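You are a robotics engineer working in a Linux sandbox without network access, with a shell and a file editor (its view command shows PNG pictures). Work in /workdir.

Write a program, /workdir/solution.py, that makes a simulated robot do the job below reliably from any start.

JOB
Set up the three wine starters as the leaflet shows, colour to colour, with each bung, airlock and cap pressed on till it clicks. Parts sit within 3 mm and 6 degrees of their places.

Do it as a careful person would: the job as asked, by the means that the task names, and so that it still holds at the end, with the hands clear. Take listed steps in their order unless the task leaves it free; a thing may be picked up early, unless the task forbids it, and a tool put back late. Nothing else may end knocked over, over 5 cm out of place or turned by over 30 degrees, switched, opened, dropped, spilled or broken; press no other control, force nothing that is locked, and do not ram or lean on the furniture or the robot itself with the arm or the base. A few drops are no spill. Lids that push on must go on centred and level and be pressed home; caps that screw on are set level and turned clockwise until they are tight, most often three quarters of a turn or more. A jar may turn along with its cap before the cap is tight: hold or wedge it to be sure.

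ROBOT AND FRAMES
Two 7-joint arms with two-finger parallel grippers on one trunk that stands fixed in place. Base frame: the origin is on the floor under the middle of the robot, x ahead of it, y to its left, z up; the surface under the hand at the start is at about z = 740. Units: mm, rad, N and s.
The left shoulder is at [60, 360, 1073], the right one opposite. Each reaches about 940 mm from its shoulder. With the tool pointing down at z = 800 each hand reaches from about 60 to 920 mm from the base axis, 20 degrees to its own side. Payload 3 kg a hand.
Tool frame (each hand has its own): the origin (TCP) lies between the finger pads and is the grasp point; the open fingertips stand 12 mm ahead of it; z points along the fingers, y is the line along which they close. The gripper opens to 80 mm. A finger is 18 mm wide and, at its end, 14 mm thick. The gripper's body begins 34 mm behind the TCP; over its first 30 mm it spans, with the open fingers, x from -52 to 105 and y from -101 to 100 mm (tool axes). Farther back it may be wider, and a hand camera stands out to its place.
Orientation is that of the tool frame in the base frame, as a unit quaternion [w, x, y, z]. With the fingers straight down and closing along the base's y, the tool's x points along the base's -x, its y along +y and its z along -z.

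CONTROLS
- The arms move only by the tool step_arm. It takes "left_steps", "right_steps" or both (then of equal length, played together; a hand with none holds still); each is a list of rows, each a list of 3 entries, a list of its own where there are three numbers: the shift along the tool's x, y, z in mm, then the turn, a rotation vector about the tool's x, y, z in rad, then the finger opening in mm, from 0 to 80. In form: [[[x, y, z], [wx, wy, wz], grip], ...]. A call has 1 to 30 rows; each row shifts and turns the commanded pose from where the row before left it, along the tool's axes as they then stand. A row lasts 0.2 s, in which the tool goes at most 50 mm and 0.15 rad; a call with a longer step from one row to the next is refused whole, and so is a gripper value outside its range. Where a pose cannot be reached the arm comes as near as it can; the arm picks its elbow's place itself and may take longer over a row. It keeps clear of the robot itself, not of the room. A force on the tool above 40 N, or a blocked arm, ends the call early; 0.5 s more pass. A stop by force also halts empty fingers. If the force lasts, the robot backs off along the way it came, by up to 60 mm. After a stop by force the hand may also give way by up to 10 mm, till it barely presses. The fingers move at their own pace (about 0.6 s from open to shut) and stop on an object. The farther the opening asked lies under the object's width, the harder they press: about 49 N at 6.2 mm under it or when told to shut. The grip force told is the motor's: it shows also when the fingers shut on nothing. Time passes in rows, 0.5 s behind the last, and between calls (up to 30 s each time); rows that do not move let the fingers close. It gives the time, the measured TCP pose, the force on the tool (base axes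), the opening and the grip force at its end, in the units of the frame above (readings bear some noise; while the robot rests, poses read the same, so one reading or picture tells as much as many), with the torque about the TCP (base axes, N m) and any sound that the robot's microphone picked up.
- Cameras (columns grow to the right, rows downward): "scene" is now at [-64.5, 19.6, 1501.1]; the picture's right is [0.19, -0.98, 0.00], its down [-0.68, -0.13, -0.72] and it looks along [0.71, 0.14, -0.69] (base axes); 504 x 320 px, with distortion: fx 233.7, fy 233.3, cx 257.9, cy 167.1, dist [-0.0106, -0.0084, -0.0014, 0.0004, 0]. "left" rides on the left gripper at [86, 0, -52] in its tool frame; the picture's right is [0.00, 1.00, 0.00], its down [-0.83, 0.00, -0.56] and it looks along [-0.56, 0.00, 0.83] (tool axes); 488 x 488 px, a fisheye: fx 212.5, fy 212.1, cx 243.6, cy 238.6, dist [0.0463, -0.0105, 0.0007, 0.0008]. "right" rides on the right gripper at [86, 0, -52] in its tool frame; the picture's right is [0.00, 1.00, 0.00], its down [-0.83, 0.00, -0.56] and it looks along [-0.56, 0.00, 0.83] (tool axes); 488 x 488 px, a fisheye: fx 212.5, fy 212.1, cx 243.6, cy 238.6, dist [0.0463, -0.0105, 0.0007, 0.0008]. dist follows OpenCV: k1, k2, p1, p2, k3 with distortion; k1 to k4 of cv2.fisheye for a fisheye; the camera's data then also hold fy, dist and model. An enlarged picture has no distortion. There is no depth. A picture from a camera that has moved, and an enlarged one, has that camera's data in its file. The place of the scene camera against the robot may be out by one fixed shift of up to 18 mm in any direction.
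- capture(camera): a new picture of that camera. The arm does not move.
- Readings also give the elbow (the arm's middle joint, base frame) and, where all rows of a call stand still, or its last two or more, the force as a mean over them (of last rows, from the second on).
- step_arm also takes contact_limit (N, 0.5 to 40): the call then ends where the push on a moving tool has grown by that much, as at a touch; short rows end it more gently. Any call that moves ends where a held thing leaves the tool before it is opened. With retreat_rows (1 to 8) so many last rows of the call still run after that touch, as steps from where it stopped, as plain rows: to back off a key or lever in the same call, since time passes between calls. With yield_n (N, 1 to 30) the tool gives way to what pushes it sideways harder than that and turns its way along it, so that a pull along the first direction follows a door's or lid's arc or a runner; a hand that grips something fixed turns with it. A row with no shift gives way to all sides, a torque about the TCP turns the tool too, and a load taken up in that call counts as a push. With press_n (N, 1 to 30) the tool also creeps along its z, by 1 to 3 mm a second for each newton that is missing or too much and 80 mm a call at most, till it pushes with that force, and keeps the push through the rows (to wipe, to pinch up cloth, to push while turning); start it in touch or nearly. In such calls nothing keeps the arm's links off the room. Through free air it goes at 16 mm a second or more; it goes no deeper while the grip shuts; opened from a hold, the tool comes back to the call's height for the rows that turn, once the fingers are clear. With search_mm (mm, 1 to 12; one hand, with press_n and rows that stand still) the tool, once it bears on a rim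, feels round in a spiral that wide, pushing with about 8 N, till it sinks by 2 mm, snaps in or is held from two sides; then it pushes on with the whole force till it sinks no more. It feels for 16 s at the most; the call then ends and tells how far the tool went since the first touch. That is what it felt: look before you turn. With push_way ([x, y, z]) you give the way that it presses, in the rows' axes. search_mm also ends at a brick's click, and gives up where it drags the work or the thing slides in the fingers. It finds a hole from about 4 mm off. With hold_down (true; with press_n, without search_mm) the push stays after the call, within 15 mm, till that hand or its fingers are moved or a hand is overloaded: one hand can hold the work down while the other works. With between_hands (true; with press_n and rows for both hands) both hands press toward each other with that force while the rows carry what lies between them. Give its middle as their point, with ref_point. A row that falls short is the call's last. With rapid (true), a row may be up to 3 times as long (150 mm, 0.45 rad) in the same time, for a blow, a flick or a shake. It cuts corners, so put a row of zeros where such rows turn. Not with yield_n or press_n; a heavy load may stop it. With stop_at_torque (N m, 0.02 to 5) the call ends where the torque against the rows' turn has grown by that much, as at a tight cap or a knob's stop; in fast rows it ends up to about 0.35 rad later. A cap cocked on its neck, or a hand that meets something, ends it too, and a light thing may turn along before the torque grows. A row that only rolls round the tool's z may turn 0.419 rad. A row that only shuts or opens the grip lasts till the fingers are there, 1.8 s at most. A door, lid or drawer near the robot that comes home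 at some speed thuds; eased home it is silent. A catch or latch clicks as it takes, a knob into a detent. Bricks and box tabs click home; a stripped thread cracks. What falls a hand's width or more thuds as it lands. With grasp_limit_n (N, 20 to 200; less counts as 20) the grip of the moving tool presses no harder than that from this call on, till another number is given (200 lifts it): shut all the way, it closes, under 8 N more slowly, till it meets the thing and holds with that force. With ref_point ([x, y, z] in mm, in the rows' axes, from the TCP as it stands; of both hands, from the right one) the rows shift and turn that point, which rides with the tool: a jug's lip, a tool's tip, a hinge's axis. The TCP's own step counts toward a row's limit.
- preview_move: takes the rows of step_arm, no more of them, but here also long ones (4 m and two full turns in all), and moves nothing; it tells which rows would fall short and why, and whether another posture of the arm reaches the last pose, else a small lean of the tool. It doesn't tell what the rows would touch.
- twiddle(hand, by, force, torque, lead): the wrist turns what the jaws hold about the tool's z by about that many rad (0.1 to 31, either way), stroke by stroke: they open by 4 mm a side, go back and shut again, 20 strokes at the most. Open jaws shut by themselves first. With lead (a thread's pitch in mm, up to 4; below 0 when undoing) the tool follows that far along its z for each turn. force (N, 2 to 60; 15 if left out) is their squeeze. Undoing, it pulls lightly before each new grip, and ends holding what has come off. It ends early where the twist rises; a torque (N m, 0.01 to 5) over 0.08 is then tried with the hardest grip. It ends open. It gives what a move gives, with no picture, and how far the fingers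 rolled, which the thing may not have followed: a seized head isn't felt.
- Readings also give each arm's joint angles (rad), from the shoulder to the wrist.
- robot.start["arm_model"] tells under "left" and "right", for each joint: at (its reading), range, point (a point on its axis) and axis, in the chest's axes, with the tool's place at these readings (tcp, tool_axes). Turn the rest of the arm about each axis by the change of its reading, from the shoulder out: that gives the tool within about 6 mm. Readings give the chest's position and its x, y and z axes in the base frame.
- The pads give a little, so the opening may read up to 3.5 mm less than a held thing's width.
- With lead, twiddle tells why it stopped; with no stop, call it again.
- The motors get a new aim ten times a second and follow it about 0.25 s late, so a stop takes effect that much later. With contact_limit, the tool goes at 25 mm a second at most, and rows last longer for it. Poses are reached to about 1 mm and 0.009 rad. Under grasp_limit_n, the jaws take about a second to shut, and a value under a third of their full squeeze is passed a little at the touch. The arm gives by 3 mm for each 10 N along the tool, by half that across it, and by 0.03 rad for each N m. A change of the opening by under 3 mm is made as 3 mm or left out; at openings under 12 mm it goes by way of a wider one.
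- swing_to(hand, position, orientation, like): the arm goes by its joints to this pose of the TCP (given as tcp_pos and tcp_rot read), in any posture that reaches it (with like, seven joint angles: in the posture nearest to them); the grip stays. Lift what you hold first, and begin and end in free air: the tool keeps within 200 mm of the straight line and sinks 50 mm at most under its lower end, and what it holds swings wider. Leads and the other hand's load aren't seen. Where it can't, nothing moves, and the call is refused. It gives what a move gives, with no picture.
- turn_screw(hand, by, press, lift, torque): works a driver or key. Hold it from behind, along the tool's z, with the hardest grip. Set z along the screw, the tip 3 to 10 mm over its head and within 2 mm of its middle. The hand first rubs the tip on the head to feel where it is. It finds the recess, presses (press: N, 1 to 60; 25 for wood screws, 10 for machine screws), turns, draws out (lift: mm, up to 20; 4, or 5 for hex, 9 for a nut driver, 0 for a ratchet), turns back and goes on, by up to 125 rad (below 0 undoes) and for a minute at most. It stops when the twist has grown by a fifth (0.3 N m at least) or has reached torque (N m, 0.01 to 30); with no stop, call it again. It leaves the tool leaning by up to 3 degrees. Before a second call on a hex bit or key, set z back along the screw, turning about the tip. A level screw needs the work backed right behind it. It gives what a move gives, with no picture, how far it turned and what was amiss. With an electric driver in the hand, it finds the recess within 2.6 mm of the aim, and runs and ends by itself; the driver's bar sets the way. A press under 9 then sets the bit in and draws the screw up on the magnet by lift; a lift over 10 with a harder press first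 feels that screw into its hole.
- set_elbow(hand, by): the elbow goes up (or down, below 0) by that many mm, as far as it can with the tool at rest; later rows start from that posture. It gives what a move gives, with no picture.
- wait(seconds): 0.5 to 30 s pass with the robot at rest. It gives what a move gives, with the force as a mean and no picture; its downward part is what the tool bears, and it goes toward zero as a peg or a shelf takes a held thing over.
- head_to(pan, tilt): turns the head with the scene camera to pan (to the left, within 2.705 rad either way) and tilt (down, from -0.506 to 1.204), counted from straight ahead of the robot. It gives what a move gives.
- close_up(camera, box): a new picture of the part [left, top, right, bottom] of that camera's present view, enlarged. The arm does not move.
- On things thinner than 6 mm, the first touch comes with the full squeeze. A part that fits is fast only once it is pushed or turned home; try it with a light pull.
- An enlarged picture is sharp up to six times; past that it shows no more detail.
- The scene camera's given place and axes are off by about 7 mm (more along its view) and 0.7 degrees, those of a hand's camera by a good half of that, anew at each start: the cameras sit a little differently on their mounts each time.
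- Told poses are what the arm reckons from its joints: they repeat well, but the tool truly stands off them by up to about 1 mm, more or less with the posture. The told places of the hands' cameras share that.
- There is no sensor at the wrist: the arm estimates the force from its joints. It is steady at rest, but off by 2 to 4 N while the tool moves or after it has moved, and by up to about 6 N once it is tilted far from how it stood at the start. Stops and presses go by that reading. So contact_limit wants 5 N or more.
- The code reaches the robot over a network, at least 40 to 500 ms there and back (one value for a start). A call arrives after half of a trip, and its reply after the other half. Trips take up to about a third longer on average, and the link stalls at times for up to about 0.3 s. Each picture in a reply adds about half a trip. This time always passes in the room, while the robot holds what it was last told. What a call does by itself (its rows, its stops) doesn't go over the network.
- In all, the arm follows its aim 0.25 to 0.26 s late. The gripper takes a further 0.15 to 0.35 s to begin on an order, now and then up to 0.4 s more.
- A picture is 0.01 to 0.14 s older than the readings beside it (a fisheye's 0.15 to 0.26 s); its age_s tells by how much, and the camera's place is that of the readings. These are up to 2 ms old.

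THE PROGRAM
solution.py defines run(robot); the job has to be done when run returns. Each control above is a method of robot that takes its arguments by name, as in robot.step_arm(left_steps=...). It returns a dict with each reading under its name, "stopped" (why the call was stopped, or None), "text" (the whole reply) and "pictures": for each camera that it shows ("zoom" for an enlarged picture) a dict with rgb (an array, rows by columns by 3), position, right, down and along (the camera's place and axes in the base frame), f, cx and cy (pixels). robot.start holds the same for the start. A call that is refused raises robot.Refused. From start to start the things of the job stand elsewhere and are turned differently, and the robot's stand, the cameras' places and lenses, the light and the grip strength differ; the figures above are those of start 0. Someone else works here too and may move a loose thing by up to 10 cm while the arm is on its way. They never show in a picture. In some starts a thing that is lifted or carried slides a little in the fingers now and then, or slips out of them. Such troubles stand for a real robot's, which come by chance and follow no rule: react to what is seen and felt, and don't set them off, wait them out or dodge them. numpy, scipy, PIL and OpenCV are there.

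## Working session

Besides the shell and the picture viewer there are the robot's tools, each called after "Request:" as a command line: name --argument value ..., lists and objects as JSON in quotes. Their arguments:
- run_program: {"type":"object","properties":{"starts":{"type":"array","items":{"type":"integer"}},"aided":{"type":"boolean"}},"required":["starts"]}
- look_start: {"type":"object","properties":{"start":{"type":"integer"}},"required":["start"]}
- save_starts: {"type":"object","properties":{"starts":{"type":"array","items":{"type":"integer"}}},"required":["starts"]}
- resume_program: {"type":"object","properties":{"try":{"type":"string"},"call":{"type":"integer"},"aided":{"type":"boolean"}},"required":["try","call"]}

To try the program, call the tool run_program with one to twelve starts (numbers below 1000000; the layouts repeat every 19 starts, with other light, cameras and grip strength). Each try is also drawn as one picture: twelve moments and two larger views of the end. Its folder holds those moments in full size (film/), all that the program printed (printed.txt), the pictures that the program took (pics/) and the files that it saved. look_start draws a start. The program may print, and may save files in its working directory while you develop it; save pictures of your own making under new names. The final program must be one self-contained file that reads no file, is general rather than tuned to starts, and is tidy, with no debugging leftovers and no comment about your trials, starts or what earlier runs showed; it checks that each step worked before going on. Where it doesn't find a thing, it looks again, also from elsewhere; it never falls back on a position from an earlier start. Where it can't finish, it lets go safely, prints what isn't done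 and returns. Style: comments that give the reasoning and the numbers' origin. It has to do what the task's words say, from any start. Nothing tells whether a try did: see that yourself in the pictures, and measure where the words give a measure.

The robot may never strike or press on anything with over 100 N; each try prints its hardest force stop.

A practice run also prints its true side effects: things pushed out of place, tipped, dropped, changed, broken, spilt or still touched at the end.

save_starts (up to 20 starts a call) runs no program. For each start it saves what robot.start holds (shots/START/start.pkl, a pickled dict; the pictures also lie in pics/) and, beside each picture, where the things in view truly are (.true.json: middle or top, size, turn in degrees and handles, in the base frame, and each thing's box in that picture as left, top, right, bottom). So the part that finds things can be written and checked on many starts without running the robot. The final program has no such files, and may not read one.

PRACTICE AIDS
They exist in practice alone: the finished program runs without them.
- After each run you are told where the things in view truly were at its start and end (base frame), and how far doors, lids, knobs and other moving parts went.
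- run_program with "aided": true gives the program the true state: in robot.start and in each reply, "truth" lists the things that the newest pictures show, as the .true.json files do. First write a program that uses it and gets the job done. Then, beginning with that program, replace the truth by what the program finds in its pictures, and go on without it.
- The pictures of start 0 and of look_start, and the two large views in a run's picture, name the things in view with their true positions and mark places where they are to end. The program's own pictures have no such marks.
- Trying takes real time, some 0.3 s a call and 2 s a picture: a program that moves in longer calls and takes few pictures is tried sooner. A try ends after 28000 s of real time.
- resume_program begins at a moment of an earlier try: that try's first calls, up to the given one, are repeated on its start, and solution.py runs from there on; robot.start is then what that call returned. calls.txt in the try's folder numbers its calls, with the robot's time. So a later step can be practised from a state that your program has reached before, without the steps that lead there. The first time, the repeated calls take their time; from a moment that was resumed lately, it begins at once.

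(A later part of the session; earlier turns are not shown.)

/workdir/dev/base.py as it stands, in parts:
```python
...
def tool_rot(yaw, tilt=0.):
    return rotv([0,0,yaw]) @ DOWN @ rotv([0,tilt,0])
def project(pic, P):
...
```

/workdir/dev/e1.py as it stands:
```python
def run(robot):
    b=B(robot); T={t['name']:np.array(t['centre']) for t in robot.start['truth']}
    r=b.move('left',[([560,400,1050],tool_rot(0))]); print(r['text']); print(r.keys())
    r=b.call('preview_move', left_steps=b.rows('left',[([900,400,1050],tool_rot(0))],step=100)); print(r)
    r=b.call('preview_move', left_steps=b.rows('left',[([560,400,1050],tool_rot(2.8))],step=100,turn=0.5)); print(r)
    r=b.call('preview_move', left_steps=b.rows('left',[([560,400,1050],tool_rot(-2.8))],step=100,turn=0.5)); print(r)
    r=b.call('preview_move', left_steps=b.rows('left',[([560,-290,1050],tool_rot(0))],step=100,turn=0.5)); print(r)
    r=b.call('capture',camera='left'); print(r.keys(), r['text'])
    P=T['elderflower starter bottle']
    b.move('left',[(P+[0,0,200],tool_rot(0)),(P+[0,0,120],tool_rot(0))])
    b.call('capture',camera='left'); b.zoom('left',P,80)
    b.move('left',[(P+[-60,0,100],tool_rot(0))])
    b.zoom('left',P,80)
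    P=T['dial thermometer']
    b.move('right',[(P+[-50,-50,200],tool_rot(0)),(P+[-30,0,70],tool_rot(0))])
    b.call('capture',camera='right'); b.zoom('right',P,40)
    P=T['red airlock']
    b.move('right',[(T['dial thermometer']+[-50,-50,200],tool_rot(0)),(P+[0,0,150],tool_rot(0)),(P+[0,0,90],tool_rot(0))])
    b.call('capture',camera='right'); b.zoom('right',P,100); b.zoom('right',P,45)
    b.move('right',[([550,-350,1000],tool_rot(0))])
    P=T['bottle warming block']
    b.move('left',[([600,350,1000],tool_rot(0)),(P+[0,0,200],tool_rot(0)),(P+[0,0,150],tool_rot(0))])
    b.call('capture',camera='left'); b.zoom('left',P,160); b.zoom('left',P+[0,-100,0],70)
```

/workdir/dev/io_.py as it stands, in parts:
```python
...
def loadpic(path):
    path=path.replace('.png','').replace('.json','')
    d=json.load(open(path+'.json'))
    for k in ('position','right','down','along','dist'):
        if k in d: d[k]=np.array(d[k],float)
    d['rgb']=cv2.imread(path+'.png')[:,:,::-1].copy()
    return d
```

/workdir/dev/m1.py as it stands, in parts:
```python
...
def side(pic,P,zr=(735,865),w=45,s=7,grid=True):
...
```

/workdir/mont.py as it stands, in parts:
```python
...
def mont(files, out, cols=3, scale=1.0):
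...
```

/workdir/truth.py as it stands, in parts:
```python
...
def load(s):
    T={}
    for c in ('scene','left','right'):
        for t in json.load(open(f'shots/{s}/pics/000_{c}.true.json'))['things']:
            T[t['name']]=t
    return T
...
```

View /tmp/m.png

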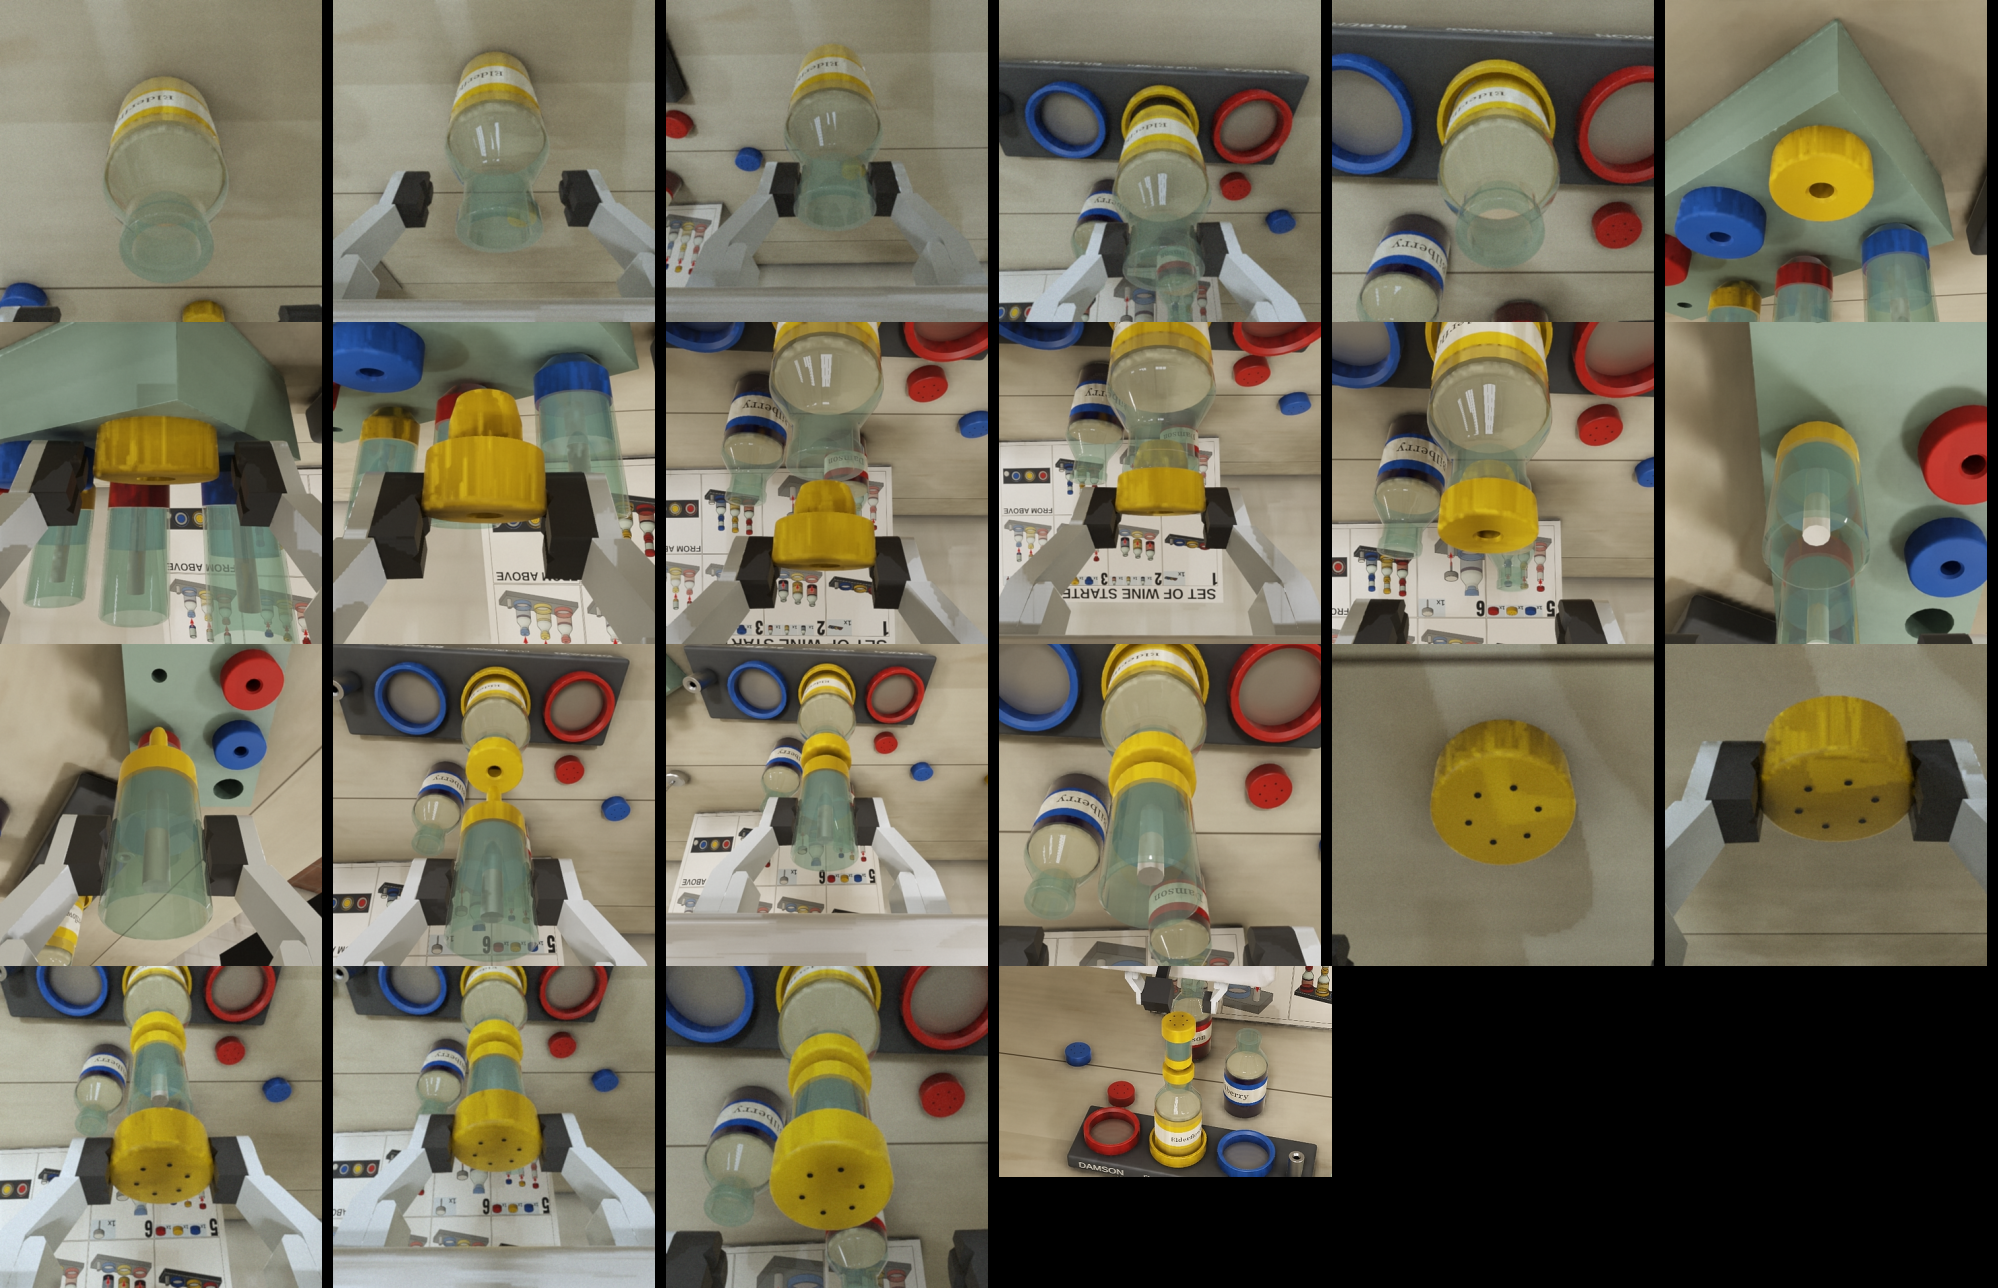

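```bash
cd /workdir; cat > dev/m3.py <<'EOF'
import sys; sys.path[:0]=['dev','.']
from m1 import *
d='runs/007_start0/pics/'
ims=[side(loadpic(d+'027_zoom'),[551,-92],(805,855),28,11),side(loadpic(d+'058_zoom'),[647,-158],(825,925),28,9),side(loadpic(d+'061_zoom'),[622,153],(880,980),28,9),side(loadpic('runs/005_start0/pics/016_zoom'),[803,-147],(715,800),28,10)]
mont(ims,'/tmp/m.png',4,0.8)
mont([d+'027_zoom.png',d+'090_zoom.png',d+'058_zoom.png'],'/tmp/m2.png',3,1.3)
EOF
python3 dev/m3.py
```

```text
(no output)
```

View /tmp/m.png

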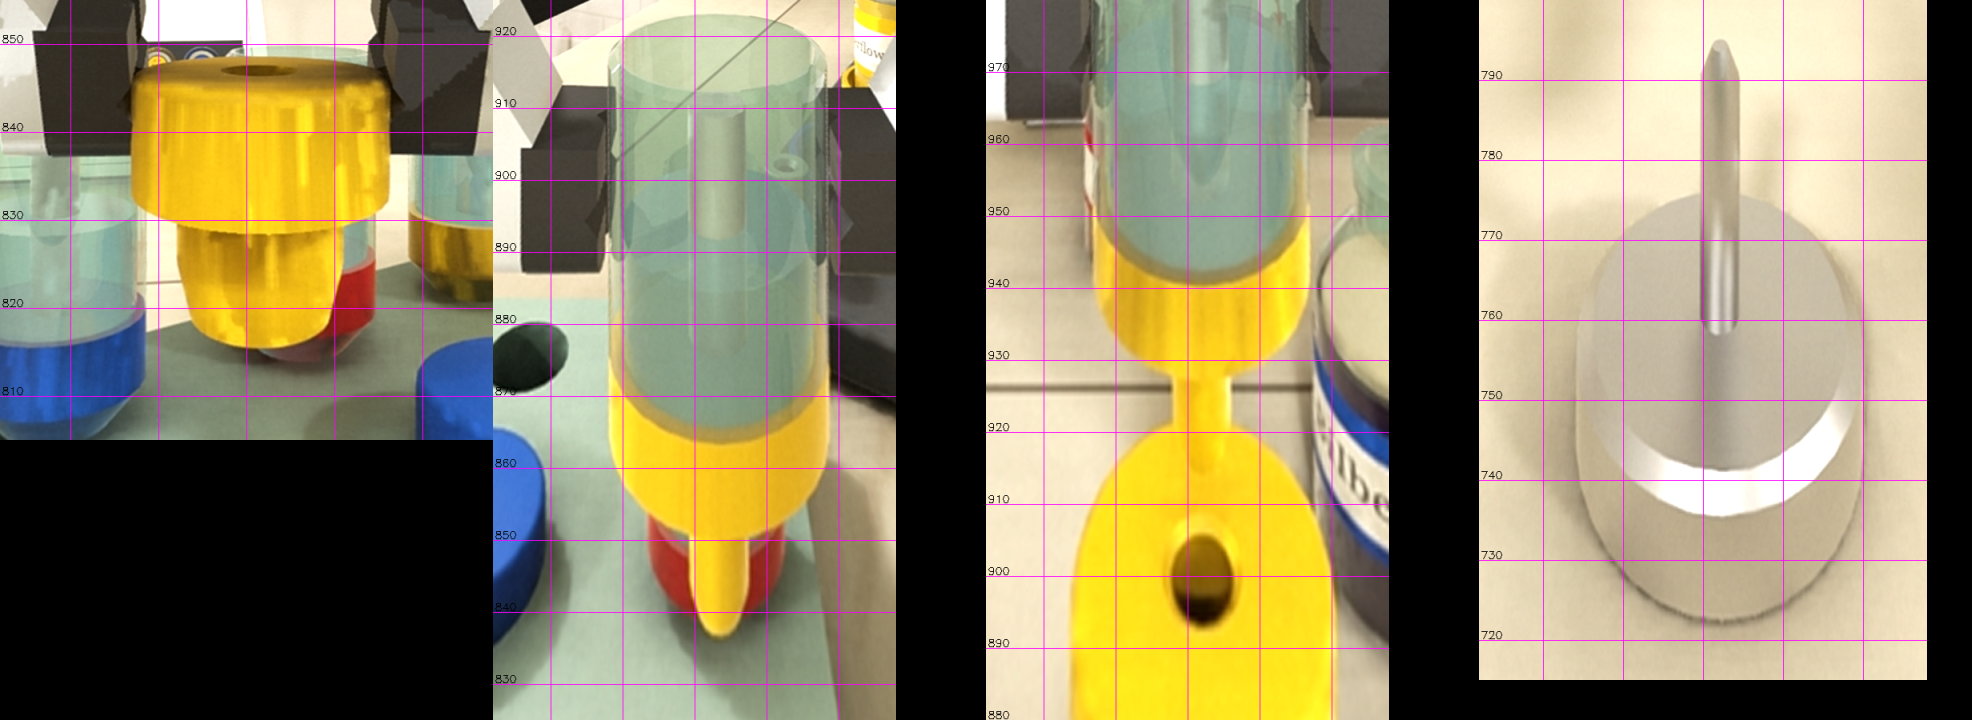

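```bash
cd /workdir; python3 -c "
import pickle
L=pickle.load(open('runs/007_start0/log.pkl','rb'))
def show(a,b,h):
  for i,(n,r) in list(enumerate(L))[a:b]:
    if n!='close_up': print(i,n,r['time'], r[h+'_tcp_pos'], r[h+'_wrist_force'], r[h+'_grip_width'], r[h+'_joint angles'])
show(0,14,'left'); show(35,42,'right'); show(60,67,'right'); show(87,93,'left')
"
```

```text
0 step_arm 2.9 [625.0, 453.3, 900.4] [-0.8, -0.3, 0.4] 59.9 [-0.019, 0.314, -0.145, 2.135, 0.07, 0.698, -0.211]
2 step_arm 4.5 [624.8, 451.9, 848.6] [-0.4, 0.0, -0.6] 59.9 [-0.03, 0.417, -0.129, 2.14, 0.094, 0.588, -0.227]
4 step_arm 6.9 [626.0, 453.1, 851.7] [-0.8, -0.4, 7.0] 31.9 [-0.033, 0.414, -0.129, 2.133, 0.094, 0.6, -0.23]
5 step_arm 8.1 [623.7, 453.4, 905.5] [1.6, -0.1, -3.7] 31.9 [-0.019, 0.3, -0.147, 2.136, 0.058, 0.712, -0.202]
7 wait 10.4 [623.9, 453.3, 905.6] [1.7, -0.2, -3.4] 31.9 [-0.019, 0.302, -0.147, 2.135, 0.058, 0.712, -0.202]
8 step_arm 13.2 [622.2, 153.0, 901.0] [0.2, -0.4, -2.9] 31.9 [0.332, 0.374, 0.021, 2.032, -0.005, 0.737, 0.358]
10 step_arm 16.1 [621.0, 153.9, 875.7] [0.6, -2.4, -3.5] 31.9 [0.332, 0.417, 0.019, 2.042, -0.007, 0.682, 0.36]
11 step_arm 17.5 [621.0, 153.9, 875.8] [0.3, -1.7, -0.8] 59.9 [0.333, 0.417, 0.019, 2.042, -0.009, 0.682, 0.36]
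12 step_arm 18.7 [619.9, 153.6, 939.7] [1.4, -0.4, 0.0] 59.9 [0.332, 0.302, 0.023, 2.026, -0.007, 0.812, 0.36]
35 step_arm 50.4 [620.7, 154.9, 901.7] [-4.0, -6.1, 24.8] 34.7 [0.723, 0.723, 0.063, 1.541, -0.607, 0.627, 1.216]
36 step_arm 51.5 [620.7, 154.8, 901.7] [-4.7, -6.0, 27.1] 34.7 [0.724, 0.723, 0.063, 1.543, -0.609, 0.625, 1.218]
38 step_arm 54.2 [620.6, 154.8, 901.6] [-0.6, -0.4, 0.3] 49.8 [0.724, 0.721, 0.061, 1.546, -0.609, 0.623, 1.218]
39 step_arm 55.4 [621.1, 152.3, 932.5] [1.5, -0.3, -0.5] 49.8 [0.709, 0.677, 0.089, 1.531, -0.564, 0.705, 1.166]
41 step_arm 60.7 [649.4, -158.8, 881.3] [0.2, 0.9, 2.2] 45.6 [-0.106, 0.518, 0.461, 1.932, -0.326, 0.763, -1.499]
60 step_arm 88.3 [621.5, 153.9, 941.5] [-4.2, -2.0, 23.8] 30.0 [0.579, 0.836, 0.253, 1.166, -0.209, 1.154, 0.84]
61 step_arm 89.3 [622.0, 154.2, 941.6] [-4.5, -2.3, 26.6] 30.0 [0.581, 0.838, 0.251, 1.162, -0.209, 1.155, 0.84]
63 step_arm 92.0 [622.6, 154.3, 941.7] [-0.7, 1.0, 1.8] 50.1 [0.581, 0.84, 0.251, 1.159, -0.208, 1.159, 0.838]
64 step_arm 93.2 [619.1, 151.9, 982.5] [0.0, 0.0, 0.8] 50.1 [0.579, 0.803, 0.26, 1.114, -0.19, 1.258, 0.819]
66 step_arm 97.3 [498.2, -348.9, 1048.7] [1.0, 1.1, 0.4] 50.1 [0.044, -0.302, -0.019, 2.457, 0.0, 0.986, 0.028]
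87 step_arm 129.3 [622.6, 152.7, 958.7] [-4.5, -0.2, 29.9] 36.1 [0.414, 0.276, -0.065, 2.014, 0.021, 0.834, 0.339]
89 step_arm 131.9 [623.4, 152.9, 958.9] [-0.8, -0.6, -1.0] 56.0 [0.414, 0.276, -0.063, 2.014, 0.021, 0.836, 0.339]
90 step_arm 133.2 [618.1, 153.7, 994.0] [-0.2, 0.5, -0.5] 56.0 [0.412, 0.227, -0.061, 1.976, 0.017, 0.953, 0.342]
```

Request:
save_starts --starts '[19,20,21,22,23,24,25,26,27,28,29,30,31,32,33,34,35,36,37]'

```text
shots/19: start.pkl, pics/000_scene.true.json, pics/000_right.true.json, pics/000_left.true.json
shots/20: start.pkl, pics/000_scene.true.json, pics/000_right.true.json, pics/000_left.true.json
shots/21: start.pkl, pics/000_scene.true.json, pics/000_right.true.json, pics/000_left.true.json
shots/22: start.pkl, pics/000_scene.true.json, pics/000_right.true.json, pics/000_left.true.json
shots/23: start.pkl, pics/000_scene.true.json, pics/000_right.true.json, pics/000_left.true.json
shots/24: start.pkl, pics/000_scene.true.json, pics/000_right.true.json, pics/000_left.true.json
shots/25: start.pkl, pics/000_scene.true.json, pics/000_right.true.json, pics/000_left.true.json
shots/26: start.pkl, pics/000_scene.true.json, pics/000_right.true.json, pics/000_left.true.json
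shots/27: start.pkl, pics/000_scene.true.json, pics/000_right.true.json, pics/000_left.true.json
shots/28: start.pkl, pics/000_scene.true.json, pics/000_right.true.json, pics/000_left.true.json
shots/29: start.pkl, pics/000_scene.true.json, pics/000_right.true.json, pics/000_left.true.json
shots/30: start.pkl, pics/000_scene.true.json, pics/000_right.true.json, pics/000_left.true.json
shots/31: start.pkl, pics/000_scene.true.json, pics/000_right.true.json, pics/000_left.true.json
shots/32: start.pkl, pics/000_scene.true.json, pics/000_right.true.json, pics/000_left.true.json
shots/33: start.pkl, pics/000_scene.true.json, pics/000_right.true.json, pics/000_left.true.json
shots/34: start.pkl, pics/000_scene.true.json, pics/000_right.true.json, pics/000_left.true.json
shots/35: start.pkl, pics/000_scene.true.json, pics/000_right.true.json, pics/000_left.true.json
shots/36: start.pkl, pics/000_scene.true.json, pics/000_right.true.json, pics/000_left.true.json
shots/37: start.pkl, pics/000_scene.true.json, pics/000_right.true.json, pics/000_left.true.json
```

```bash
cd /workdir; cat > dev/m4.py <<'EOF'
import sys; sys.path[:0]=['dev','.']
from base import *; from io_ import *; from mont import mont; from truth import load
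ims=[]
for s in range(38):
    T=load(s); P=np.array(T['dial thermometer']['centre'])
    pic=loadpic(f'shots/{s}/pics/000_right'); uv=project(pic,P)[0]
    im=cv2.getRectSubPix(pic['rgb'][:,:,::-1].copy(),(56,56),tuple(uv)); im=cv2.resize(im,None,fx=3.5,fy=3.5,interpolation=cv2.INTER_CUBIC)
    cv2.putText(im,f"{s} t{T['dial thermometer']['tilt']}",(2,14),0,.5,(0,0,255),1); ims.append(im)
mont(ims,'/tmp/m.png',10,1)
a,b=load(2),load(21); print([(k,a[k]['centre'],b[k]['centre']) for k in list(a)[:5]])
EOF
python3 dev/m4.py
```

```text
[('bottle warming block', [425.0, 94.0, 770.0], [425.0, 94.0, 770.0]), ('damson starter bottle', [638.0, 320.0, 800.0], [638.0, 320.0, 800.0]), ('elderflower starter bottle', [429.0, 497.0, 800.0], [429.0, 497.0, 800.0]), ('bilberry starter bottle', [352.0, 357.0, 800.0], [352.0, 357.0, 800.0]), ('dial thermometer', [370.0, -146.0, 758.0], [370.0, -146.0, 758.0])]
```

View /tmp/m.png

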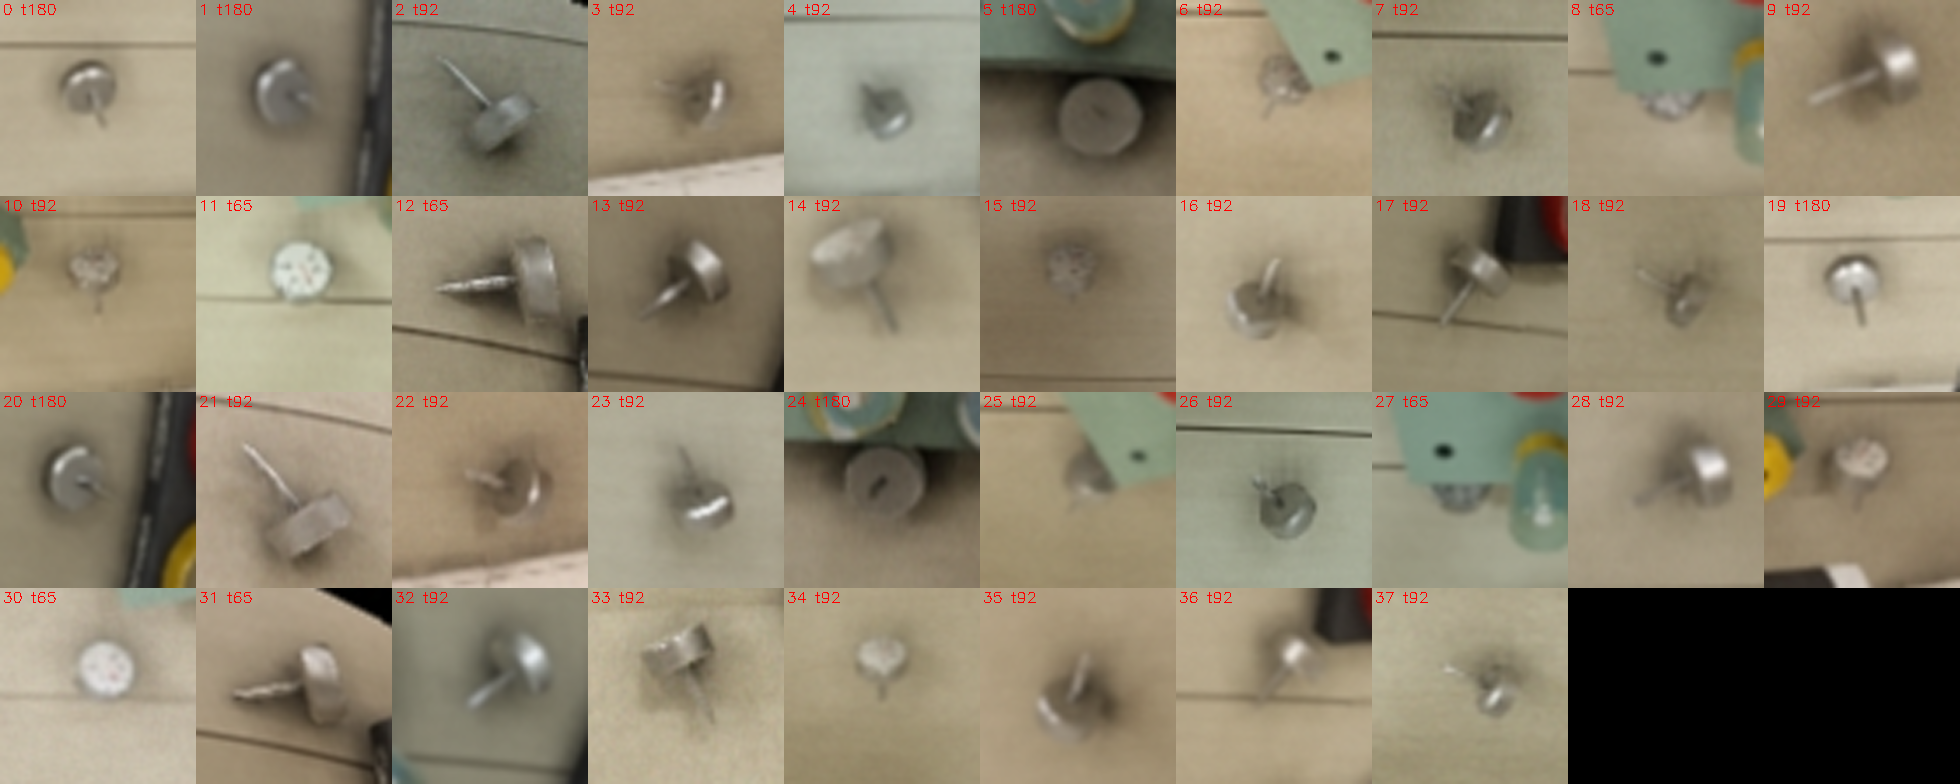

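```bash
cd /workdir; cat > dev/m5.py <<'EOF'
import sys; sys.path[:0]=['dev','.']
from base import *; from io_ import *; from mont import mont
import itertools
BOX=[((-22,22),(-103,103),(-50,-34)),((-32,32),(-103,103),(-102,-50)),((-53,-25),(-19,19),(-86,-46)),((68,106),(-14,14),(-72,-34)),((-9,9),(40,54),(-10,12)),((-10.5,10.5),(44,67),(-34,-10)),((-45,45),(-45,45),(-160,-102))]
ims=[]
for f,yaw in (('005',0),('007',1.57)):
    pic=loadpic('runs/006_start0/pics/%s_zoom'%f); im=cv2.resize(pic['rgb'][:,:,::-1],None,fx=3,fy=3,interpolation=cv2.INTER_CUBIC); im=np.clip(im*1.3,0,255).astype(np.uint8)
    R=tool_rot(yaw); p=np.array([560,-150,1000.])
    for b in BOX:
        C=np.array(list(itertools.product(*b)),float); uv=(project(pic,C@R.T+p)+.5)*3
        for i in range(8):
            for j in (1,2,4):
                if not i&j: cv2.line(im,tuple(uv[i].astype(int)),tuple(uv[i|j].astype(int)),(0,0,255),1)
    ims.append(im[330:1130,330:1280][::-1,::-1].copy())
mont(ims,'/tmp/m.png',2,1)
EOF
python3 dev/m5.py
```

```text
(no output)
```

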